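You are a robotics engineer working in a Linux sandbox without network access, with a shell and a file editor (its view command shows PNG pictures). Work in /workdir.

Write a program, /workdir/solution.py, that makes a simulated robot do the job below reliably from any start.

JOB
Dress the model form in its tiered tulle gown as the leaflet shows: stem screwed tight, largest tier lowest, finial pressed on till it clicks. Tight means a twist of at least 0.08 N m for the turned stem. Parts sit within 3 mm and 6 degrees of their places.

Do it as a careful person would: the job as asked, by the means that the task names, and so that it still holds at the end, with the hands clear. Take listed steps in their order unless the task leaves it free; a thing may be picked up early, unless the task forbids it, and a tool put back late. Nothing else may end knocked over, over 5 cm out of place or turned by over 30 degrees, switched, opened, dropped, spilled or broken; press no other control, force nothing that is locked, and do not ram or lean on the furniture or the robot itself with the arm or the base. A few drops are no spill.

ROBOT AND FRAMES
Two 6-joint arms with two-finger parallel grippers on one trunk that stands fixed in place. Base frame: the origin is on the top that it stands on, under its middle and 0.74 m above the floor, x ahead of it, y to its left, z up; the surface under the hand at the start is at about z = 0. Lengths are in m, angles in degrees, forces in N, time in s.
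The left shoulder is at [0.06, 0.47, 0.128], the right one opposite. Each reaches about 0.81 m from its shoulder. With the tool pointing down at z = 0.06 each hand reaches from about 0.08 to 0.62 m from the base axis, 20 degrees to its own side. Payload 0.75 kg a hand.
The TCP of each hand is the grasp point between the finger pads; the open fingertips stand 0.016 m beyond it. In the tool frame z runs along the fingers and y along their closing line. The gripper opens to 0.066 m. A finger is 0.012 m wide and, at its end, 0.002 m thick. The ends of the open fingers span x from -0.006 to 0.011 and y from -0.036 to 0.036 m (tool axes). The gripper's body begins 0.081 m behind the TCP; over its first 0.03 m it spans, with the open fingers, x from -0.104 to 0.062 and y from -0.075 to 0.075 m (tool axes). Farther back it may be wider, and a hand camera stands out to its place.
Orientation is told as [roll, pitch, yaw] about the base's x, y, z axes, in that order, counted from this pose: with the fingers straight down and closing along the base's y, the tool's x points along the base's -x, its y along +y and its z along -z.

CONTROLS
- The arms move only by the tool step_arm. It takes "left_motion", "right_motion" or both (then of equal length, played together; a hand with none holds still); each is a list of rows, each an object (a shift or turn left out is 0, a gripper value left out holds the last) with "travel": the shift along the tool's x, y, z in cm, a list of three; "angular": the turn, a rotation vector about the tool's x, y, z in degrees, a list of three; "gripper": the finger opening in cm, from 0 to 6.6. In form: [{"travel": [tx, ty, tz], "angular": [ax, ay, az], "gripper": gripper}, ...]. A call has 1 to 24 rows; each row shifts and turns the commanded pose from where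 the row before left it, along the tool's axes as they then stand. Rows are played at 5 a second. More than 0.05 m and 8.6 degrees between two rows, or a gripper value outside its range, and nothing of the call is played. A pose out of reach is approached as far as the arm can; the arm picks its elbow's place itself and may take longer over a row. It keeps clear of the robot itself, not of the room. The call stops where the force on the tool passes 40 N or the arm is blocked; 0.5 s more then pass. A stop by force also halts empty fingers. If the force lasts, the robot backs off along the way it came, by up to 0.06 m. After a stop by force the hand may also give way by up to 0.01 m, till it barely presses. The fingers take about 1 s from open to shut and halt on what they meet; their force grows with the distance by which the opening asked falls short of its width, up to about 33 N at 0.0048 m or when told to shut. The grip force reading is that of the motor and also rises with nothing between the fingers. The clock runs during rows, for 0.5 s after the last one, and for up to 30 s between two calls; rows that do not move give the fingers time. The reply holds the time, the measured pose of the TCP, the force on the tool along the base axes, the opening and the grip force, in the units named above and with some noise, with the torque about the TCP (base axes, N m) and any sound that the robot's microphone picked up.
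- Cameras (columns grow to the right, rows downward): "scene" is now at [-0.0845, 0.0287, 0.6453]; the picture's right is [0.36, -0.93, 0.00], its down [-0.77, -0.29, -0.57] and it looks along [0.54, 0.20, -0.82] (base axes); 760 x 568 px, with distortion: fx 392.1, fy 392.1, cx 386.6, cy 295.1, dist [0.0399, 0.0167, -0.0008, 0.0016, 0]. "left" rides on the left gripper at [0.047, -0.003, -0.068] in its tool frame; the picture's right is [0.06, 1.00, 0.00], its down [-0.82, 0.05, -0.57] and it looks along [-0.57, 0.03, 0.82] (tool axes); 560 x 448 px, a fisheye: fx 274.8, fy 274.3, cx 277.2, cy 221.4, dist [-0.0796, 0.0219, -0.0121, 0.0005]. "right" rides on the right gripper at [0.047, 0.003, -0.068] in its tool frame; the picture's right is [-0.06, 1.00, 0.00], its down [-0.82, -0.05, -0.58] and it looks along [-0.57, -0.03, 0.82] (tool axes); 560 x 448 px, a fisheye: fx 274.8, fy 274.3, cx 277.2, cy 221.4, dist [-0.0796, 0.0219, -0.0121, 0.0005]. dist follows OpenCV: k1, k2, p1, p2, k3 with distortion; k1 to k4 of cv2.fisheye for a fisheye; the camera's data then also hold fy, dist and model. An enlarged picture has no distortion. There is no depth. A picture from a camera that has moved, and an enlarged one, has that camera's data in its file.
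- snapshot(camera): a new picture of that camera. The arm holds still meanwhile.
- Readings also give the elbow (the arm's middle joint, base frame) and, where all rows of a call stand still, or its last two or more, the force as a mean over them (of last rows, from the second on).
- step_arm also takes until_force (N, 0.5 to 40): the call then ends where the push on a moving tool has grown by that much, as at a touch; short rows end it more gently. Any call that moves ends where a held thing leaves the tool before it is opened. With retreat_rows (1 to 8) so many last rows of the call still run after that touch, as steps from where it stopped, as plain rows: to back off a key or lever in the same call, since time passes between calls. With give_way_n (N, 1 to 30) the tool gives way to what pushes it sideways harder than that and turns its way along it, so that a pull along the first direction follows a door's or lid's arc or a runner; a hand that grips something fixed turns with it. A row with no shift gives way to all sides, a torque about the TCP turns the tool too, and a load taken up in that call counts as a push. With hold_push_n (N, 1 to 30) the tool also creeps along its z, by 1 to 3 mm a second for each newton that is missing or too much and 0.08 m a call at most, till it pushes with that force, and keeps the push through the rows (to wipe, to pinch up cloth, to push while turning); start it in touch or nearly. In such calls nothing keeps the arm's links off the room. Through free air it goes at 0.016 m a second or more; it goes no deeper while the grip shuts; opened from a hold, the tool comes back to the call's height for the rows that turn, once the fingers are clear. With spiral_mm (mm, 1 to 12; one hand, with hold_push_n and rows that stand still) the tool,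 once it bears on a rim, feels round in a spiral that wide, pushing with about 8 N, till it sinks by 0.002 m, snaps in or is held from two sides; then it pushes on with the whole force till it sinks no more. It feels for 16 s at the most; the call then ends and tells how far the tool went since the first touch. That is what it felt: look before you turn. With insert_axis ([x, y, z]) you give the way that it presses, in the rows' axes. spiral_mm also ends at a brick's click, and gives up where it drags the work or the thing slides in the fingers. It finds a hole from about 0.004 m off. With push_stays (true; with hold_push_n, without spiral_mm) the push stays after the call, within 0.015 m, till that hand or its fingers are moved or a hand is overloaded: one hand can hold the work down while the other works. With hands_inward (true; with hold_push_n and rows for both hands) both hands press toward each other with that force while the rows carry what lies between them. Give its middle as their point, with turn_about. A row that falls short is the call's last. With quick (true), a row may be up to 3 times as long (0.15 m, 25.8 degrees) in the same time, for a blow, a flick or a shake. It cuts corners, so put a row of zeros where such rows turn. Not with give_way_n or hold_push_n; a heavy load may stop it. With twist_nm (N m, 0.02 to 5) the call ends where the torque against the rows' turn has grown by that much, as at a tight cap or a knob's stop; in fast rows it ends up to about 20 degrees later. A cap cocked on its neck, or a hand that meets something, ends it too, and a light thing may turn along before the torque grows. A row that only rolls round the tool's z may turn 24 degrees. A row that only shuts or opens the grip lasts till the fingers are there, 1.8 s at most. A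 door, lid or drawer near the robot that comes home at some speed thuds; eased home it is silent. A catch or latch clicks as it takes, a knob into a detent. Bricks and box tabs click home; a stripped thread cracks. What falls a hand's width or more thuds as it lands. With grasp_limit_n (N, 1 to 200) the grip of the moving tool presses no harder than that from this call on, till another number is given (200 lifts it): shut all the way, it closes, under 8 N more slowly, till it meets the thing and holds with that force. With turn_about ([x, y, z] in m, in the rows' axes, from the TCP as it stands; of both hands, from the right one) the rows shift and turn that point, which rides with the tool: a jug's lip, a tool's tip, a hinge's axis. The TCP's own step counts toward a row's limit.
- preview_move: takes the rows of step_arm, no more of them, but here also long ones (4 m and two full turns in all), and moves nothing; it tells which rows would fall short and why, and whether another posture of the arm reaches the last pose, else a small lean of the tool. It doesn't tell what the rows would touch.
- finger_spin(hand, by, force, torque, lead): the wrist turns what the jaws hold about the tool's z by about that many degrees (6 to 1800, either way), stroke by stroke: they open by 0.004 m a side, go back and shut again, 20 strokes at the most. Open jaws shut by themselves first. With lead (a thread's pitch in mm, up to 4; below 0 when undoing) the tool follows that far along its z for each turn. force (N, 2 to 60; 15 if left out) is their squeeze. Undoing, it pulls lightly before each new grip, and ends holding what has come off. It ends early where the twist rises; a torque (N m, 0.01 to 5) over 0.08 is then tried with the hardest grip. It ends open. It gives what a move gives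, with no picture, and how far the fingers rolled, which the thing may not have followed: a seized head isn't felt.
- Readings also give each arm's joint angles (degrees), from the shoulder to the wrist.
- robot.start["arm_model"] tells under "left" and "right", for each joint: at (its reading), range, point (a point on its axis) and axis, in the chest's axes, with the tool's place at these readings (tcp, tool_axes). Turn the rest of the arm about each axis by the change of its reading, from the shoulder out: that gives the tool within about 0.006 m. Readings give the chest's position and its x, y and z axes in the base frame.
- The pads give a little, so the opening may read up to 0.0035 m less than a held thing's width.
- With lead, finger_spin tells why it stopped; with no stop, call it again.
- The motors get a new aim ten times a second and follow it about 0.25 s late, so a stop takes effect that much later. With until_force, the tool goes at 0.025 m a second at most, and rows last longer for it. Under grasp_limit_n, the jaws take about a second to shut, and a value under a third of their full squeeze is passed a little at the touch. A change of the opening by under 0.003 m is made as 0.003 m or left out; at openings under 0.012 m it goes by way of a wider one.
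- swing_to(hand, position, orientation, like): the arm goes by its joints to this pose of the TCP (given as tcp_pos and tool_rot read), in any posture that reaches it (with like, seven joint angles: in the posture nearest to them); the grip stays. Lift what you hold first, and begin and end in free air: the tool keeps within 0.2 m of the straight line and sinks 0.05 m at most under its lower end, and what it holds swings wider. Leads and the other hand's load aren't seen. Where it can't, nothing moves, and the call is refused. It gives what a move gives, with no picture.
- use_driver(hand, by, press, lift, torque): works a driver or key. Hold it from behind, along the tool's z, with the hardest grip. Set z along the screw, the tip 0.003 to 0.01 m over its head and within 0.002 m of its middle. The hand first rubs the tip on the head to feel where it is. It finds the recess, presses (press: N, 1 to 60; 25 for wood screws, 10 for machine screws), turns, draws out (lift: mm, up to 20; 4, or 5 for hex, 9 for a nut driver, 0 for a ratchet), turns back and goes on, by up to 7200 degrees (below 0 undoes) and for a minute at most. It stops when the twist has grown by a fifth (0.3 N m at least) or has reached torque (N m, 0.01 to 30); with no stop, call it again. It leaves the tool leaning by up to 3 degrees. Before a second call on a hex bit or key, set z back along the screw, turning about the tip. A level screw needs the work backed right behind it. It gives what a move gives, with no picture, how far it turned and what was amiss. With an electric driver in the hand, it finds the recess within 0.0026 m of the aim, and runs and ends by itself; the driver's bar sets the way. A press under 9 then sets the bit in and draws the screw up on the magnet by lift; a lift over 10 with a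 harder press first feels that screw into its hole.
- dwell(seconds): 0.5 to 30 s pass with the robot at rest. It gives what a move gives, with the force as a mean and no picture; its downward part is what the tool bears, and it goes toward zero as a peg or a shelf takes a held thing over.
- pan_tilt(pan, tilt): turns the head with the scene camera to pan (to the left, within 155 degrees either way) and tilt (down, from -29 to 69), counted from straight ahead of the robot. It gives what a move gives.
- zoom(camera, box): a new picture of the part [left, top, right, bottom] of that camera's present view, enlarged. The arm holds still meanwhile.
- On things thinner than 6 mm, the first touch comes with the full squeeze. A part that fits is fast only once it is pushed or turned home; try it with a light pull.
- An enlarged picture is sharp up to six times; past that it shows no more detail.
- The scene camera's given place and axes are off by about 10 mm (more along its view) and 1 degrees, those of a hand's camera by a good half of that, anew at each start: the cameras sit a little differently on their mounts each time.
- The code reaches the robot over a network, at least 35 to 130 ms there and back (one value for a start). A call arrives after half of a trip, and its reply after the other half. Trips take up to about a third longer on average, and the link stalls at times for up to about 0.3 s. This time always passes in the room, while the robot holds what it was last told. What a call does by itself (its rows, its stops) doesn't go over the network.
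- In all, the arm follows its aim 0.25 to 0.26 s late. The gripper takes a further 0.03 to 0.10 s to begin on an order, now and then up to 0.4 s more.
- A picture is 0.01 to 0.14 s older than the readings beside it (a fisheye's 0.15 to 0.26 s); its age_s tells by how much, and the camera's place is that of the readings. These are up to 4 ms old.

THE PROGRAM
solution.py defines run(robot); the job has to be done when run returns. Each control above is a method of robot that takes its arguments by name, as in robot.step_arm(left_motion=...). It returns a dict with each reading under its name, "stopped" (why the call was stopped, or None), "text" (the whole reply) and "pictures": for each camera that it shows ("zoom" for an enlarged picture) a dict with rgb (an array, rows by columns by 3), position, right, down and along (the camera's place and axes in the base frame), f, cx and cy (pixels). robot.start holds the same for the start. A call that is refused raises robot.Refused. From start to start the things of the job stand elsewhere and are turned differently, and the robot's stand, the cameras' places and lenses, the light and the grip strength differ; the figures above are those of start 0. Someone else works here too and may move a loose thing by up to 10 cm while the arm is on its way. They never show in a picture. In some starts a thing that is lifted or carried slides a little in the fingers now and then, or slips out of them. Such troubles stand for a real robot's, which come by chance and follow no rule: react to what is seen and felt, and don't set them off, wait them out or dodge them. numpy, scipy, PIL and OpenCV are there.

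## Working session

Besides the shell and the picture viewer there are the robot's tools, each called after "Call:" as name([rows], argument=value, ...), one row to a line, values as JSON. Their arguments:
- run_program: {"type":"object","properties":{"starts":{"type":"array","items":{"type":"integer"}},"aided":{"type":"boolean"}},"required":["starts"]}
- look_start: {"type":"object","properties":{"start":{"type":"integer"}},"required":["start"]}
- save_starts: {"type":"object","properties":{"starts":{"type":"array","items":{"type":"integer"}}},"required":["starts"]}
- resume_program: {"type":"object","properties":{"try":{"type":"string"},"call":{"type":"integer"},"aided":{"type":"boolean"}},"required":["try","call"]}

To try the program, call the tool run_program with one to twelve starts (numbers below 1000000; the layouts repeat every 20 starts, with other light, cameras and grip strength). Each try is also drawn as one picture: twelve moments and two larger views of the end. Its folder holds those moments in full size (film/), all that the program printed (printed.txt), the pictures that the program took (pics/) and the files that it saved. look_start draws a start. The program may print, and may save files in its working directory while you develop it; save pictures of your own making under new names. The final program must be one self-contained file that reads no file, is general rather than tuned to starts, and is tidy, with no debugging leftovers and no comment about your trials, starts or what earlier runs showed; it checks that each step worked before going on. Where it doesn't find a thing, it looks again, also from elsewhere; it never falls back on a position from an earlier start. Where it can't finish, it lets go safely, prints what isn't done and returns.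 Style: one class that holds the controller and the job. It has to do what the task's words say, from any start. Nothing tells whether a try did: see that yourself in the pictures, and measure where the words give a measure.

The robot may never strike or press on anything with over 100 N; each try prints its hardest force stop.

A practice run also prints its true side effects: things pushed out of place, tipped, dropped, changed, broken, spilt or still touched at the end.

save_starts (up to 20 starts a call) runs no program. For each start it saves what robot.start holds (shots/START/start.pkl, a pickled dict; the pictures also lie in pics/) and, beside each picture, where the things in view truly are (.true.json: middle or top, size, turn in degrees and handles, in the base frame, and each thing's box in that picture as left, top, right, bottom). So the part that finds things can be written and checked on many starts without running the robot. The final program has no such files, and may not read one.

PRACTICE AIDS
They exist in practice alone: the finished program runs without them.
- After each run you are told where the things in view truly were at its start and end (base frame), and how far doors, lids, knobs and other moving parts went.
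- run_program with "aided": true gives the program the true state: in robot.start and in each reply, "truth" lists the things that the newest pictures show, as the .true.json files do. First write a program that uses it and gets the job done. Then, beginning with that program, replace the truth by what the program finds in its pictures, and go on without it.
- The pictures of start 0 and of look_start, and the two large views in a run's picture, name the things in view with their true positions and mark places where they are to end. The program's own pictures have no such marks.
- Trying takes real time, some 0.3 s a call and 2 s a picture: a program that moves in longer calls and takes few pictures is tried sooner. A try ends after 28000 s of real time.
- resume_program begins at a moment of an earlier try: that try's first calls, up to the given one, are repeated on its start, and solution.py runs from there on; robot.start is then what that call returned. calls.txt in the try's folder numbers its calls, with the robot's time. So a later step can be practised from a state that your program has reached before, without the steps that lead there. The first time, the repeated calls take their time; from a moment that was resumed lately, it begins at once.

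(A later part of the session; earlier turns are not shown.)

```bash
cd /workdir; wc -l dev/src/*.py; cat dev/src/a_head.py dev/src/b_geom.py
```

```text
  160 dev/src/a_head.py
  143 dev/src/b_geom.py
  188 dev/src/c_vision.py
   53 dev/src/d_colour.py
  403 dev/src/e_ctrl.py
  141 dev/src/f_find.py
  447 dev/src/g_job.py
    2 dev/src/z_run.py
 1537 total
"""Dresses the model form in its tiered tulle gown.

The head camera finds the parts, the hand cameras measure them by fitting their outlines, and the
same measurements calibrate both arms. Lengths are in m and angles in radians, except in the table
of parts, which is in mm.
"""
from types import SimpleNamespace as Record

import cv2
import numpy as np
from scipy.optimize import linear_sum_assignment
from scipy.spatial import ConvexHull
from scipy.spatial.transform import Rotation

DEG = np.pi / 180
UP = np.array([0.0, 0.0, 1.0])

# ---------------------------------------------------------------------------------- the robot
SHOULDER = {'left': np.array([0.06, 0.47, 0.128]), 'right': np.array([0.06, -0.47, 0.128])}
UPPER_ARM = np.array([0.05955, 0.0, 0.3])
FOREARM = 0.3
HAND = 0.2
PINCH = 0.015  # the fingers taper, so they hold this far beyond the TCP
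WIDE_OPEN = 0.066
GRIP_FORCE = 22
SCREW_FORCE = 16  # with this the fingers slip on the stem at about 0.17 N m
LEAD = np.array([0.6, 6, 1.5, 0.6, 0.6, 0.6])  # how fast a command runs ahead to take up friction
TOOL_DOWN = np.diag([-1.0, 1.0, -1.0])
JOINT_LOW = np.array([-150, -95, 34, -165, 12, -168]) * DEG
JOINT_HIGH = np.array([150, 66, 174, 165, 122, 168]) * DEG
PARKED = {'left': np.array([8, -25, 105, 0, 100, 0]) * DEG,
          'right': np.array([-3, -20, 105, 0, 95, 0]) * DEG}
LEANS = np.array([-38, -30, -20, -10, 0, 10, 20, 30, 40, 52])
SLANTS = np.unique([LEANS - 90, LEANS, LEANS + 90]) * DEG  # of the fingers against a part's axis
# Upright cylinders (x, y, radius, top) around the head's pole and the bases of the arms.
BODY = [(0.0, 0.0, 0.055, 0.8)] + [
    (x, y, radius, top) for x, y, _ in SHOULDER.values()
    for radius, top in ((0.108, 0.01), (0.088, 0.035), (0.072, 0.08), (0.05, 0.17))]
# How far off the robot may be. A hand: six joint zeros, then shift and turn of the arm's base
# and of the camera on its mount. The left base defines the frame that everything is kept in.
DOUBT = {
    'left': np.r_[0, .3, .3, 4, 3, 3, 0, 0, .7, .2, .2, 0, 6, 6, 6, .4, .4, .4],
    'right': np.r_[2, .3, .3, 4, 3, 3, 10, 10, .7, .2, .2, 0, 6, 6, 6, .4, .4, .4],
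    'scene': np.r_[np.zeros(12), 15, 15, 20, 1.5, 1.5, 1.5]}
DOUBT_UNITS = np.repeat([DEG, DEG, 0.001, DEG, 0.001, DEG], 3)


# ---------------------------------------------------------------------------------- the parts
def peg(z):
    return [(6, z, 'rs'), (6, z + 10, 'rs'), (4, z + 12, 'r'), (0, z + 12, '')]


def tier(label, radius, top, base):
    drop = top - 16
    return Record(
        label=label, pivot=top - 2, ball=26, rings=[(16.33, top - 15.2)],
        profile=[(0, 0, ''), (radius, 0, ''), (15.92, drop, 's'), (15.92, top - 0.8, 'rs'),
                 (15.14, top, 'r')] + peg(top),
        body=[(radius + 2, 0), (0.93 * radius, 0.35 * drop), (0.74 * radius, 0.62 * drop),
              (0.5 * radius, 0.84 * drop), (16, top)], colours=['black'], tilts=[0],
        hull=[(radius, 0.35 * drop), (0.9 * radius, 0.62 * drop), (0.7 * radius, 0.84 * drop),
              (0.46 * radius, drop), (16, top + 12)],
        grip=top - 9, width=32, mouth=top - 22, base=base, slide=12)


# In the order of the leaflet. Heights count from a part's bottom.
# profile: (radius, height, marks) from the bottom up; 'r' marks a rim that shows as an edge and
#   's' a side, up to the next row, that shows in silhouette. rings: thin bright lines.
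# pivot, ball: height of the point that tells its position, and radius of a close look round it.
# body: (radius, height) round what has its colours. tilts: how it can rest, the usual way first.
# hull: (radius, top) of cylinders that enclose it. grip, width: where it is held.
# mouth: where its hole begins. slide: how far that goes over the peg below it.
# base: the height of its bottom over the table when it is on the form.
SHAPES = {
    'foot': Record(
        label='foot', pivot=16, ball=62, rings=[(47.0, 15.7)],
        profile=[(0, 0, ''), (53.9, 0, 'rs'), (53.9, 10, 'rs'), (48.1, 16, ''), (3.5, 20, 's'),
                 (3.5, 31.8, 'rs'), (2.9, 32.4, 'r'), (0, 32.4, '')],
        body=[(54, 0), (54, 10), (48, 16)], colours=['black'], tilts=[0],
        hull=[(54, 20), (4, 33)], grip=25, width=7, mouth=0, base=0, slide=0),
    'stem': Record(
        label='turned stem', pivot=26, ball=33, rings=[],
        profile=[(0, 8, ''), (4.05, 8, ''), (4.05, 0, 'r'), (12.75, 0, 'rs'), (13.6, 1.1, 'rs'),
                 (13.6, 12.1, 'rs'), (11.9, 15.4, 'rs'), (13.6, 18, 'rs'), (13.6, 38.9, 'rs'),
                 (12.75, 40, 'r')] + peg(40),
        body=[(13.6, 0), (13.6, 40)], colours=['brown'], tilts=[90, 0],
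        hull=[(14, 52)], grip=26, width=27, mouth=0, base=20, slide=12.5),
    'cage': Record(
        label='hoop cage', pivot=60, ball=26, rings=[],
        profile=[(0, 42, ''), (16.1, 42, 's'), (16.1, 63.2, 'rs'), (15.3, 64, 'r')] + peg(64),
        body=[(56, 0), (48, 18), (34, 32), (16, 64)], colours=['pale'], tilts=[0],
        hull=[(56, 18), (48, 32), (34, 46), (16, 76)],
        grip=55, width=32, mouth=40, base=20, slide=12),
    'largest': tier('largest tier', 80, 100, 6),
    'large': tier('large tier', 75, 80, 48),
    'medium': tier('medium tier', 64, 67, 83),
    'small': tier('small tier', 51, 53, 119),
    'sash': Record(
        label='satin sash', pivot=14, ball=26, rings=[(17.1, 0.9), (17.1, 14.7)],
        profile=[(0, 0, ''), (17.05, 0, 's'), (17.05, 15, 's'), (16.05, 16, 'r')] + peg(16),
        body=[(17, 0), (17, 16)], colours=['purple'], tilts=[0, 90],
        hull=[(17, 28)], grip=8, width=34, mouth=0, base=172, slide=12),
    'bodice': Record(
        label='bodice', pivot=66, ball=22, rings=[],
        profile=[(0, 12, ''), (6.3, 12, ''), (6.3, 0, 'r'), (15.5, 0, 'r'), (22, 42, ''),
                 (12, 52, 's'), (12, 52.9, 'r'), (7.5, 52.9, 'rs'), (7.5, 71, 'rs'),
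                 (6.25, 72.1, 'r'), (2.93, 72.1, 'rs'), (2.93, 79.05, 'rs'), (2, 80, 'r'),
                 (0, 80, '')],
        body=[(16, 0), (22, 42), (7.5, 71), (3, 80)], colours=['purple', 'pale'],
        tilts=[0, 82, 112], hull=[(26, 50), (8, 80)],
        grip=61, width=15, mouth=0, base=188, slide=12),
    'ruff': Record(
        label='neck ruff', pivot=7, ball=22, rings=[],
        profile=[(7.88, 0, 'rs'), (27, 0, ''), (12.05, 3.5, 'rs'), (12.05, 11, 'r'),
                 (7.88, 11, 'r'), (7.88, 0, '')],
        body=[(28, 0), (12, 11)], colours=['black'], tilts=[0],
        hull=[(29, 4), (12, 11)], grip=7.5, width=24, mouth=0, base=240.7, slide=19),
    'choker': Record(
        label='pearl choker', pivot=4, ball=20, rings=[],
        profile=[(7.9, 0, 'rs'), (11.6, 0, ''), (11.6, 5, ''), (9.65, 8.1, 'r'), (7.9, 8.1, 'r'),
                 (7.9, 0, '')],
        body=[(11.5, 2), (11.5, 6), (9.5, 0)], colours=['pale'], tilts=[0],
        hull=[(12, 8)], grip=3.5, width=23, mouth=0, base=251.3, slide=8.7),
    'finial': Record(
        label='finial', pivot=13, ball=21, rings=[],
        profile=[(0, 8, ''), (3.28, 8, ''), (3.28, 0, 'r'), (9.44, 0, 'rs'), (9.88, 1.1, 's'),
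                 (9.88, 12, 'rs'), (4.9, 15, 'rs'), (4.9, 16, 'rs'), (7.41, 20, 'rs'),
                 (4.9, 24.5, 'r'), (0, 26, '')],
        body=[(10, 0), (10, 12), (7.4, 20), (4.9, 24.5)], colours=['brown'], tilts=[90, 0],
        hull=[(10, 26)], grip=7.5, width=20, mouth=0, base=260, slide=8)}
# On the form, the neck and its pin show through two of the parts.
WORN_PROFILES = {
    'ruff': [(0, 0, ''), (27, 0, ''), (12.1, 3.2, 'rs'), (12.1, 11, 'r'), (7.88, 11, 'r'),
             (7.5, 11, 's'), (7.5, 18.1, 'rs'), (6.25, 19.2, 'r'), (2.9, 19.2, 'rs'),
             (2.9, 26.1, 'rs'), (2, 27.1, 'r'), (0, 27.1, '')],
    'choker': [(0, -11, ''), (27, -11, ''), (12.15, -7.5, 'rs'), (12.15, 0.5, 'r'), (11.6, 0.6, ''),
               (11.6, 5, ''), (9.62, 8.1, 'r'), (7.8, 8.1, 'r'), (6.25, 8.7, ''), (2.88, 8.7, 'rs'),
               (2.88, 15.6, 'rs'), (2, 16.66, 'r'), (0, 16.66, '')]}
WORN = {name: Record(**{**vars(shape), 'profile': WORN_PROFILES.get(name, shape.profile)})
        for name, shape in SHAPES.items()}
FLAT = ('ruff', 'choker')
UNFASTENED = {'stem': 0.0045, 'finial': 0.0015}  # how high these stand till screwed or pressed
FINIAL_KNOB = 17
HEM = 0.08
TIGHT = 0.125  # N m as read, of which about 0.035 are the wrist's own friction
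# Middle and spread of lightness, red over green and blue over green (logarithms), against wood.
COLOURS = {'wood': ((0, 0, 0), (0.25, 0.04, 0.05)),
           'shade': ((-0.35, -0.03, 0.05), (0.2, 0.035, 0.05)),
           'black': ((-0.42, -0.18, 0.245), (0.3, 0.05, 0.06)),
           'brown': ((-0.42, 0.09, 0.04), (0.22, 0.055, 0.08)),
           'pale': ((0.4, -0.12, 0.12), (0.25, 0.05, 0.06)),
           'purple': ((-0.1, 0.08, 0.65), (0.35, 0.11, 0.17))}
# The stretch of table that is searched: its middle and half its size.
TABLE_MIDDLE, TABLE_REACH = np.array([0.28, 0.18, 0.02]), np.array([0.28, 0.5])


class Setback(Exception):
    """A step did not work out."""


# ---------------------------------------------------------------------------------- geometry
def length(vectors):
    return np.linalg.norm(vectors, axis=-1)


def unit(vectors):
    return vectors / np.maximum(length(vectors)[..., None], 1e-15)


def spin(vectors):
    return Rotation.from_rotvec(vectors).as_matrix()


def euler(order, *angles):
    return Rotation.from_euler(order, np.stack(np.broadcast_arrays(*angles), -1)).as_matrix()


def apply(rotations, vectors):
    return np.einsum('...ij,...j->...i', rotations, vectors)


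def undo(rotations, vectors):
    return np.einsum('...ji,...j->...i', rotations, vectors)


def angle_between(a, b):
    return np.arctan2(length(np.cross(a, b)), np.sum(a * b, -1))


def align(a, b):
    """The least rotation that turns direction a into b."""
    about = unit(np.cross(a, b) + np.cross(a, [1e-8, 2e-8, 3e-8]))
    return spin(about * angle_between(a, b)[..., None])


def tool_axes(heading, lean):
    """Fingers down with the camera facing along heading, then leant to point that way."""
    return euler('ZY', heading, -np.asarray(lean)) @ TOOL_DOWN


def arm_chain(joints):
    """TCP, tool axes, wrist and elbow, told from the shoulder."""
    turn, lift, bend, twist, pitch, roll = np.moveaxis(joints, -1, 0)
    elbow = euler('ZY', turn, lift) @ UPPER_ARM
    forearm = euler('ZY', turn, lift + bend)
    wrist = elbow + FOREARM * forearm[..., 2]
    axes = forearm @ euler('ZYZ', twist, pitch, roll)
    return wrist + HAND * axes[..., 2], axes, wrist, elbow


def arm_joints(tcp, axes):
    """The inverse of arm_chain. Out of reach, the arm is stretched toward the pose."""
    wrist = tcp - HAND * axes[..., 2]
    upper, span = length(UPPER_ARM), length(wrist)
    kink = np.arctan2(UPPER_ARM[0], UPPER_ARM[2])
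    at_shoulder = np.clip((upper ** 2 + span ** 2 - FOREARM ** 2) / (2 * upper * span), -1, 1)
    at_elbow = np.clip((upper ** 2 + FOREARM ** 2 - span ** 2) / (2 * upper * FOREARM), -1, 1)
    turn = np.arctan2(wrist[..., 1], wrist[..., 0])
    lift = np.arctan2(length(wrist[..., :2]), wrist[..., 2]) - np.arccos(at_shoulder) - kink
    bend = np.pi - np.arccos(at_elbow) + kink
    rest = np.swapaxes(euler('ZY', turn, lift + bend), -1, -2) @ axes
    return np.stack([turn, lift, bend, np.arctan2(rest[..., 1, 2], rest[..., 0, 2]),
                     np.arccos(np.clip(rest[..., 2, 2], -1, 1)),
                     np.arctan2(rest[..., 2, 1], -rest[..., 2, 0])], -1)


def joint_room(joints):
    """The least angle by which a joint stays within its range; below 0 if one doesn't."""
    room = np.minimum(joints - JOINT_LOW, JOINT_HIGH - joints).min(-1)
    # With the long side of the gripper toward the forearm, the wrist folds less far.
    folded = np.where(abs(joints[..., 5]) > 90 * DEG, 110 * DEG - joints[..., 4], np.inf)
    return np.minimum(room, folded)


def posture_cost(joints):
    """How awkward postures are: a joint near its limit, or the wrist turned far."""
    cramped = np.maximum(1 - joint_room(joints) / (15 * DEG), 0)
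    return 2 * cramped ** 2 + 0.15 * joints[..., 5] ** 2 + 0.3 * joints[..., 3] ** 2


def pose_steps(path):
    """The shifts and turns (degrees) along a path of joint angles, each in the tool's axes."""
    tcp, axes, _, _ = arm_chain(path)
    turns = Rotation.from_matrix(np.swapaxes(axes[:-1], 1, 2) @ axes[1:])
    return undo(axes[:-1], np.diff(tcp, axis=0)), turns.as_rotvec(degrees=True)


def hand_points(opening):
    """Points on the fingers, the camera and the body of a gripper, in tool axes."""
    points = [(x, side * (opening / 2 + y), z) for side in (-1, 1)
              for z, half, thick in ((0.016, 0.005, 0.003), (-0.005, 0.01, 0.012),
                                     (-0.03, 0.014, 0.022), (-0.055, 0.018, 0.03))
              for x in (-half, half) for y in (0, thick)]
    points += [(x, y, -0.066) for x in (0.035, 0.056) for y in (-0.015, 0.015)]
    points += [(x, y, z) for x in np.linspace(-0.104, 0.062, 7)
               for y in np.linspace(-0.075, 0.075, 6) for z in (-0.081, -0.125)
               if z > -0.1 or abs(y) > 0.07 or not -0.1 < x < 0.06]
    points += [(x, y, -0.17) for x in (-0.04, 0.04) for y in (-0.04, 0.04)]
    return np.array(points)


def on_axis(shape, pivot, axis, height):
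    """The point of a part's axis at a height (mm) over its bottom."""
    return pivot + axis * (height - shape.pivot) / 1000


def ring_points(shape, rings, axis, count):
    """Points on rings (radius, height) around a part's axis, told from its pivot."""
    around = np.arange(count) * 2 * np.pi / count
    points = [(r * np.cos(a), r * np.sin(a), z - shape.pivot) for r, z in rings for a in around]
    return np.array(points) @ align(UP, axis).T / 1000


def resting_height(shape, axis):
    """The height of a part's pivot when it rests on the table."""
    return -ring_points(shape, shape.body, axis, 20)[:, 2].min()


def middle_of(shape, pivot, axis):
    return on_axis(shape, pivot, axis, np.mean(shape.body, 0)[1])


def hull_points(shape, pivot, axis):
    return pivot + ring_points(shape, [(shape.hull[0][0], 0)] + shape.hull, axis, 10)


def hull_cylinders(shape, pivot, axis):
    """Upright cylinders (x, y, radius, top) that enclose a part."""
    if axis[2] > 0.95:
        return [(*pivot[:2], r / 1000, on_axis(shape, pivot, UP, z)[2]) for r, z in shape.hull]
    levels = [(shape.hull[0][0], 0)] + shape.hull
    balls = [(on_axis(shape, pivot, axis, z), r / 1000) for r, z in levels]
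    return [(*middle[:2], r, middle[2] + r) for middle, r in balls]


def gap(points, cylinders):
    """The distance of each point from the nearest cylinder; below 0 inside one."""
    x, y, radius, top = np.array(cylinders, 'f4').T
    points = points.astype('f4')[..., None]
    beside = np.hypot(points[..., 0, :] - x, points[..., 1, :] - y) - radius
    return np.maximum(beside, points[..., 2, :] - top).min(-1)
```

```bash
cd /workdir; cat dev/src/e_ctrl.py
```

```text
class Dresser:
    """The controller of both arms and the job that it does."""

    def __init__(self, robot):
        self.robot = robot
        self.arms = {side: Record(side=side, sag=np.zeros(6), load=None, calibrated=False,
                                  adrift=False) for side in SHOULDER}
        self.clicked = False
        self.read(robot.start)
        self.lenses = dict(robot.start['pictures'])
        for side, arm in self.arms.items():
            arm.aim = arm.joints
            tcp, axes, _, _ = arm_chain(arm.joints)
            arm.camera_place = undo(axes, self.lenses[side]['position'] - SHOULDER[side] - tcp)
            arm.camera_axes = axes.T @ camera_axes(self.lenses[side])
        self.errors = {camera: np.zeros(18) for camera in DOUBT}
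        self.sightings, self.marks, self.tower, self.area = [], [], [], None
        self.parts = {name: Record(name=name, shape=shape, pivot=TABLE_MIDDLE, axis=UP, lost=True,
                                   mark=None, fit=None, refuted=[])
                      for name, shape in SHAPES.items()}

    # ------------------------------------------------------------------------------ readings
    def read(self, reply):
        for side, arm in self.arms.items():
            axes = euler('xyz', *np.radians(reply[side + '_tool_rot'])) @ TOOL_DOWN
            arm.joints = arm_joints(reply[side + '_tcp_pos'] - SHOULDER[side], axes)
            arm.width = reply[side + '_grip_width']
        sounds = reply.get('text', '').partition('heard:')[2]
        self.clicked |= 'snap' in sounds or 'click' in sounds
        return reply

    def tool_pose(self, side, joints=None, errors=None):
        """Where a tool truly is at these readings, or now."""
        joints = self.arms[side].joints if joints is None else joints
        errors = self.errors[side] if errors is None else errors
        tcp, axes, _, _ = arm_chain(joints + errors[:6])
        tilt = spin(errors[9:12])
        return SHOULDER[side] + errors[6:9] + apply(tilt, tcp), tilt @ axes

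    def joints_for(self, side, tcp, axes):
        """The readings at which a tool truly has this pose."""
        errors = self.errors[side]
        tilt = spin(errors[9:12])
        from_shoulder = undo(tilt, tcp - SHOULDER[side] - errors[6:9])
        return arm_joints(from_shoulder, tilt.T @ axes) - errors[:6]

    def camera_reading(self, camera, picture):
        """Six numbers that tell where the robot takes a camera to be."""
        place, axes = np.array(picture['position']), camera_axes(picture)
        if camera == 'scene':
            return np.r_[place, Rotation.from_matrix(axes).as_rotvec()]
        arm = self.arms[camera]
        tool = axes @ arm.camera_axes.T
        return arm_joints(place - tool @ arm.camera_place - SHOULDER[camera], tool)

    def camera_pose(self, camera, reading=None, errors=None):
        """Where a camera truly is at a reading, or now."""
        errors = self.errors[camera] if errors is None else errors
        if camera == 'scene':
            if reading is None:
                reading = self.camera_reading(camera, self.lenses[camera])
            place, axes = reading[..., :3], spin(reading[..., 3:])
        else:
            arm = self.arms[camera]
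            tcp, tool = self.tool_pose(camera, reading, errors)
            place, axes = tcp + tool @ arm.camera_place, tool @ arm.camera_axes
        return place + axes @ errors[12:15], axes @ spin(errors[15:])

    # ------------------------------------------------------------------------------ calibration
    def misfit(self, camera, seen, errors, marks):
        """By how many standard deviations a camera's sightings miss their upright landmarks."""
        place, axes = self.camera_pose(camera, seen.reading, errors)
        miss = undo(axes, marks - place) - seen.pivot
        tilt = undo(seen.across, np.cross(seen.axis, axes[:, 2]))
        return apply(seen.weights, np.c_[miss, tilt])

    def calibrate(self):
        """Finds the robot's errors and the landmarks' places that best explain all sightings."""
        first_mark = 18 * len(DOUBT)
        doubt = np.concatenate([DOUBT[camera] * DOUBT_UNITS + 1e-7 for camera in DOUBT]
                               + [[1, 1, mark.doubt] for mark in self.marks])
        state = np.concatenate(list(self.errors.values()) + [mark.place for mark in self.marks])
        expected = np.r_[np.zeros(first_mark), state[first_mark:]]
        expected[first_mark + 2::3] = [mark.height for mark in self.marks]
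        groups = []
        for index, camera in enumerate(DOUBT):
            fits = [vars(fit) for fit in self.sightings if fit.camera == camera]
            if fits:
                keys = ('reading', 'pivot', 'axis', 'across', 'weights', 'mark')
                seen = Record(**{key: np.array([fit[key] for fit in fits]) for key in keys})
                own = np.tile(18 * index + np.arange(18), (len(fits), 1))
                columns = np.c_[own, first_mark + 3 * seen.mark[:, None] + [0, 1, 2]]
                groups.append((camera, seen, columns))
        for tolerance in (1e5, 1e3, 100, 15, 15):
            normal, pull = np.diag(doubt ** -2.0), (expected - state) / doubt ** 2
            for camera, seen, columns in groups:
                nudged = state[columns] + np.vstack([np.zeros(21), 1e-6 * np.eye(21)])[:, None]
                misses = np.array([self.misfit(camera, seen, x[0, :18], x[:, 18:]) for x in nudged])
                slopes = np.moveaxis(misses[1:] - misses[0], 0, 1) / 1e-6
                trust = 1 / (1 + np.sum(misses[0] ** 2, 1) / tolerance)
                for at, slope, miss, weight in zip(columns, slopes, misses[0], trust):
                    normal[np.ix_(at, at)] += weight * slope @ slope.T
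                    pull[at] -= weight * slope @ miss
            state = state + np.linalg.solve(normal, pull)
        self.errors = dict(zip(DOUBT, state[:first_mark].reshape(-1, 18)))
        for mark, place in zip(self.marks, state[first_mark:].reshape(-1, 3)):
            mark.place = place
        for part in self.parts.values():
            if part.mark is not None:
                part.pivot, part.axis = self.marks[part.mark].place, UP
            elif part.fit is not None:
                part.pivot, part.axis = self.resting_pose(part, part.fit)

    def seen_pose(self, fit):
        """The pivot and axis of a fitted outline in the base frame."""
        place, axes = self.camera_pose(fit.camera, fit.reading)
        return place + axes @ fit.pivot, axes @ fit.axis

    def level(self, part, axis):
        """The height that a part's pivot has on the form or, if it isn't there, on the table."""
        return self.home(part)[2] if part in self.tower else resting_height(part.shape, axis)

    def resting_pose(self, part, fit):
        """The same as seen_pose, but the head camera takes the distance from the part's level."""
        pivot, axis = self.seen_pose(fit)
        if fit.camera != 'scene':
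            return pivot, axis
        axis = UP if axis[2] > np.cos(15 * DEG) else axis
        eye, _ = self.camera_pose(fit.camera, fit.reading)
        return eye + (pivot - eye) * (eye[2] - self.level(part, axis)) / (eye[2] - pivot[2]), axis

    def note(self, part, fit):
        """Takes over where a part was seen. One that stands upright also serves as a landmark."""
        pivot, axis = self.resting_pose(part, fit)
        height = self.level(part, UP)
        standing = axis[2] > np.cos(15 * DEG)
        if all(arm.calibrated for arm in self.arms.values()):
            standing &= abs(pivot[2] - height) < 0.005
            if length(pivot - part.pivot) > 0.004:
                part.mark = None
        if part.lost or not standing:
            part.mark = None
        part.fit, part.lost = fit, False
        if standing:
            if part.mark is None:
                part.mark = len(self.marks)
                doubt = 0.0005 if part in self.tower[1:] else 0.0002
                self.marks.append(Record(place=pivot, height=height, doubt=doubt))
            fit.mark = part.mark
            fit.across, fit.weights = fit_weights(fit)
            self.sightings.append(fit)
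        self.calibrate()

    # ------------------------------------------------------------------------------ looking
    def view(self, camera, point, radius):
        """An enlarged picture of a ball, or None if that camera doesn't see it."""
        place, axes = self.camera_pose(camera)
        lens, local = self.lenses[camera], undo(axes, point - place)
        size = np.array(lens['rgb'].shape[1::-1])
        middle = lens_pixel(lens, local)
        if local[2] < 0.03 or (middle < 15).any() or (middle > size - 15).any():
            return None
        across = align(UP, unit(local))[:, :2].T * radius
        half = np.max([abs(lens_pixel(lens, local + way) - middle) for way in across], 0)
        half = size * np.clip((half / size).max(), 1 / 12, 0.49)
        middle = np.clip(middle, half, size - half)
        box = np.r_[middle - half, middle + half].astype(int).tolist()
        picture = self.robot.zoom(camera=camera, box=box)['pictures']['zoom']
        rgb, reading = picture['rgb'], self.camera_reading(camera, picture)
        place, axes = self.camera_pose(camera, reading)
        return Record(camera=camera, reading=reading, place=place, axes=axes, f=picture['f'],
                      centre=np.array([picture['cx'], picture['cy']]), rgb=rgb, blurred={},
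                      fields={}, size=np.array(rgb.shape[1::-1]), tone=np.log(rgb + np.float32(25)))

    def fit_in(self, view, shape, pivot, axes, reach, tilt_doubt):
        """Seeks a part in a view, within reach of a place and with its axis near one of axes."""
        fit = best_fit(view, shape, (pivot - view.place) @ view.axes,
                       np.atleast_2d(axes) @ view.axes, reach, tilt_doubt)
        if fit:
            fit.camera, fit.reading = view.camera, view.reading
        return fit

    def sight(self, camera, shape, pivot, axis, reach=0.008, tilt_doubt=0.05):
        """Measures a part that should be near a pose. None if it isn't there."""
        for search in [reach] + [0.005] * (reach > 0.025):
            view = self.view(camera, pivot, shape.ball / 1000 + search)
            fit = view and self.fit_in(view, shape, pivot, axis, search, tilt_doubt)
            if not fit or fit.power < 0.27:
                return None
            pivot, axis = self.seen_pose(fit)
        return fit if fit.power > 0.33 else None

    # ------------------------------------------------------------------------------ room
    def obstacles(self, but=()):
        """Cylinders around the robot's body and the parts that stand about."""
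        held = [arm.load.part for arm in self.arms.values() if arm.load]
        cylinders = list(BODY)
        for part in self.parts.values():
            if not part.lost and part not in [*held, *but]:
                cylinders += hull_cylinders(part.shape, part.pivot, part.axis)
        return cylinders

    def outside(self, points):
        """How far points lie outside the area that the parts covered at first."""
        sides = self.area.equations
        return (points[..., :2] @ sides[:, :2].T + sides[:, 2]).max(-1)

    def clearance(self, side, joints, points, cylinders):
        """For each posture, how near the arm and these points (tool axes) come to anything.
        Outside the parts' area low things may stand, and behind it tall ones."""
        tcp, axes = self.tool_pose(side, joints)
        _, _, wrist, elbow = arm_chain(joints)
        hand = tcp[:, None] + np.einsum('nij,pj->npi', axes, points)
        links = [elbow * share for share in (0.5, 0.75)]
        links += [elbow + (wrist - elbow) * share for share in np.linspace(0, 1, 7)]
        links = SHOULDER[side] + np.stack(links, 1)
        x, z = hand[..., 0], hand[..., 2]
        room = [gap(hand, cylinders), np.where(points[:, 2] < -0.02, z, z + 0.02)]
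        if self.area:
            room += [np.maximum(0.04 - self.outside(hand), z - 0.055),
                     np.maximum(self.area.max_bound[0] + 0.025 + 0.2 * z - x, z - 0.3)]
        return np.minimum(np.min(room, (0, 2)), gap(links, cylinders).min(1) - 0.04)

    # ------------------------------------------------------------------------------ moving
    def play(self, arm, path, grip=None, rest=0, pace=1.0, **options):
        """Commands a path of joint angles. Gives the last reply; a stop raises a Setback."""
        knots = np.array([arm.aim, *path])
        fine = np.vstack([np.linspace(a, b, 8, endpoint=False) for a, b in zip(knots, knots[1:])]
                         + [knots[-1:]])
        shifts, turns = pose_steps(fine)
        effort = np.r_[0, np.cumsum(np.maximum(length(shifts) / 0.035, length(turns) / 7.5))]
        stops = np.linspace(0, effort[-1], int(effort[-1] / pace) + 2)
        aims = np.stack([np.interp(stops, effort, joint) for joint in fine.T], 1)
        rows = [{'travel': (100 * shift).tolist(), 'angular': turn.tolist()}
                for shift, turn in zip(*pose_steps(aims))] + [{'travel': [0, 0, 0]}] * rest
        if grip is not None:
            rows[0]['gripper'] = 100 * grip
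        for first in range(0, len(rows), 24):
            motion = {arm.side + '_motion': rows[first:first + 24]}
            reply = self.read(self.robot.step_arm(**motion, **options))
            if reply['stopped'] or 'out of reach' in reply['text']:
                arm.aim, arm.adrift = arm.joints, True
                raise Setback(f"the {arm.side} arm stopped: {reply['stopped'] or 'out of reach'}")
        arm.aim = aims[-1]
        return reply

    @staticmethod
    def friction(joints):
        """By how much each joint trails its command when it moves back and when it moves on."""
        tcp, _, wrist, elbow = arm_chain(joints)
        outward = np.array([np.cos(joints[0]), np.sin(joints[0]), 0])
        load = (0.68 * elbow + 0.65 * wrist + 0.32 * tcp) @ outward
        return (np.array([-0.18, -0.1 - 3.2 * load, -0.35, -0.15, -0.22, -0.18]) * DEG,
                np.array([0.18, 0.45, 0.35, 0.15, 0.22, 0.18]) * DEG)

    def follow(self, arm, path, **options):
        """Moves along a path of joint angles, commanding as far ahead as friction asks for."""
        lag, before, aims = arm.aim - arm.joints - arm.sag, arm.joints, []
        for last, goal in zip([before, *path], path):
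            lag = np.clip(lag + LEAD * (goal - last), *self.friction(goal))
            aims.append(goal + arm.sag + lag)
        reply = self.play(arm, aims, **options)
        back, on = self.friction(arm.joints)
        way = path[-1] - (path[-2] if len(path) > 1 else before)
        moved = (abs(arm.joints - before) > 0.15 * DEG) & (abs(way) > 0.1 * DEG)
        lag = arm.aim - arm.joints
        arm.sag = np.where(moved, lag - np.where(way > 0, on, back),
                           np.clip(arm.sag, lag - on, lag - back))
        return reply

    def line(self, arm, tcp, axes):
        """Joint angles along the straight way to a pose."""
        start, start_axes = self.tool_pose(arm.side)
        share = np.linspace(0, 1, int(length(tcp - start) / 0.02) + 2)[1:, None]
        turns = spin(share * Rotation.from_matrix(axes @ start_axes.T).as_rotvec())
        path = self.joints_for(arm.side, start + share * (tcp - start), turns @ start_axes)
        if joint_room(path).min() < -4 * DEG:
            raise Setback(f'the {arm.side} arm does not reach')
        return path

    def settle(self, arm, tcp, axes, within=0.0006, point=np.zeros(3), tries=7):
        """Brings the tool to a pose, till a point of it (tool axes) is that near to its place."""
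        for _ in range(tries):
            now, now_axes = self.tool_pose(arm.side)
            if length((now + now_axes @ point - tcp - axes @ point) * [1, 1, 0.7]) < within:
                break
            self.follow(arm, self.line(arm, tcp, axes), rest=1)

    def shift(self, arm, way, **options):
        tcp, axes = self.tool_pose(arm.side)
        return self.follow(arm, self.line(arm, tcp + way, axes), **options)

    def rise(self, side, joints, level):
        """Joint angles straight up to a level; where the arm runs out, up from the shoulder."""
        tcp, axes = self.tool_pose(side, joints)
        path, straight = [joints], True
        for height in np.arange(0.02, level - tcp[2] + 0.015, 0.02):
            goal = self.joints_for(side, tcp + height * UP, axes)
            straight = straight and joint_room(goal) > -2 * DEG
            path.append(goal if straight else path[-1] - [0, 0.045, 0, 0, 0, 0])

    def travel(self, arm, goal, **options):
        """Goes to a posture: up as far as needed, across, and down."""
        points = hand_points(max(arm.width, options.get('grip', 0)))
        if arm.load:
            load = arm.load
            points = np.vstack([points, hull_points(load.part.shape, load.pivot, load.axis)])
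        cylinders, best = self.obstacles(), None
        wanted = 0.03 if arm.calibrated else 0.06
        for level in np.arange(0.04, 0.47, 0.03):
            up, down = self.rise(arm.side, arm.joints, level), self.rise(arm.side, goal, level)
            count = int(abs(down[-1] - up[-1]).max() / (5 * DEG)) + 8
            across = np.linspace(up[-1], down[-1], count)
            gaps = [self.clearance(arm.side, leg, points, cylinders) for leg in (up, across, down)]
            score = min(gaps[1].min(), *(leg.min() + max(wanted - leg[0], 0) for leg in gaps[::2]))
            if best is None or score > best[0] + 0.002:
                best = score, [*up[1:], *down[::-1]]
            if score > wanted - 0.003:
                break
        if best[0] < 0.005:
            raise Setback(f'the {arm.side} arm finds no free way')
        self.follow(arm, best[1], rest=2, **options)

    def realign(self, arm):
        """Commands the pose that an arm has, so that its command is known again."""
        tcp, axes, _, _ = arm_chain(arm.joints + arm.sag)
        turn = Rotation.from_matrix(axes @ TOOL_DOWN).as_euler('xyz', degrees=True)
        like = np.degrees(np.insert(arm.joints, 2, 0))
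        arm.aim = arm.joints + arm.sag
        self.read(self.robot.swing_to(hand=arm.side, position=(SHOULDER[arm.side] + tcp).tolist(),
                                      orientation=turn.tolist(), like=like.tolist()))
        arm.adrift = False

    def park(self, arm):
        if abs(arm.joints - PARKED[arm.side]).max() > 4 * DEG:
            self.travel(arm, PARKED[arm.side])

    def park_both(self):
        for arm in sorted(self.arms.values(), key=lambda arm: -length(arm.joints - PARKED[arm.side])):
            self.park(arm)

    def use(self, side):
        """Clears the way for one arm."""
        self.park(self.arms['right' if side == 'left' else 'left'])
        return self.arms[side]

    def viewpoints(self, arm, point, distance):
        """Postures with room to spare from which a hand's camera looks at a point."""
        heading, lean = np.meshgrid(np.arange(24) * 15 * DEG, np.array([-15, 0, 15, 30]) * DEG)
        axes = tool_axes(heading.ravel(), lean.ravel())
        tcp = point - distance * unit(axes[..., 2] - 0.2 * axes[..., 0])
        joints = self.joints_for(arm.side, tcp, axes)
        joints = joints[joint_room(joints) > 8 * DEG]
        if len(joints) == 0:
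            return joints
        room = self.clearance(arm.side, joints, hand_points(WIDE_OPEN), self.obstacles())
        return joints[room > (0.025 if arm.calibrated else 0.05)]

    def in_open_view(self, side, point):
        """Whether a point lies in the half of a hand's picture that the fingers leave free."""
        place, axes = self.camera_pose(side)
        local = undo(axes, point - place)
        return local[1] < -0.05 * local[2] and abs(local[0]) < local[2] < 0.35

    def calibrate_arm(self, arm):
        """Looks at the big parts from postures as different as can be."""
        marks = [part for part in self.parts.values()
                 if part.shape.hull[0][0] > 50 and part.mark is not None and not part.lost]
        options = [(part, joints) for part in marks if part.name != 'foot'
                   for joints in self.viewpoints(arm, part.pivot, 0.1)
                   if abs(joints[5]) < 110 * DEG and abs(joints[3]) < 60 * DEG]
        postures, seen, weights = [], {}, np.array([1.5, 1, 1, 1, 1.5, 0.5])
        for _ in range(10):
            if not options or len(postures) == 6:
                break
            choices = np.array([joints for _, joints in options])
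            merit = -posture_cost(choices)
            if postures:
                merit = length((choices[:, None] - postures) * weights).min(1)
            part, joints = options[merit.argmax()]
            self.travel(arm, joints, grip=WIDE_OPEN)
            near = [other for other in marks if other is part
                    or self.in_open_view(arm.side, other.pivot)]
            for other in sorted(near, key=lambda other: length(other.pivot - part.pivot))[:3]:
                reach = (0.06, 0.045, 0.03, 0.02)[min(len(postures), 3)]
                fit = self.sight(arm.side, other.shape, other.pivot, UP, reach, 0.1)
                if fit:
                    self.note(other, fit)
                    seen[other.name] = other
                if other is part and fit:
                    postures.append(joints)
                elif other is part:
                    options = [option for option in options if option[0] is not part]
        self.park(arm)
        for part in seen.values():
            if not self.sight('scene', part.shape, part.pivot, UP, 0.004):
                self.sightings = [fit for fit in self.sightings
                                  if fit.camera != arm.side or fit.mark != part.mark]
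        self.calibrate()
        arm.calibrated = True
```

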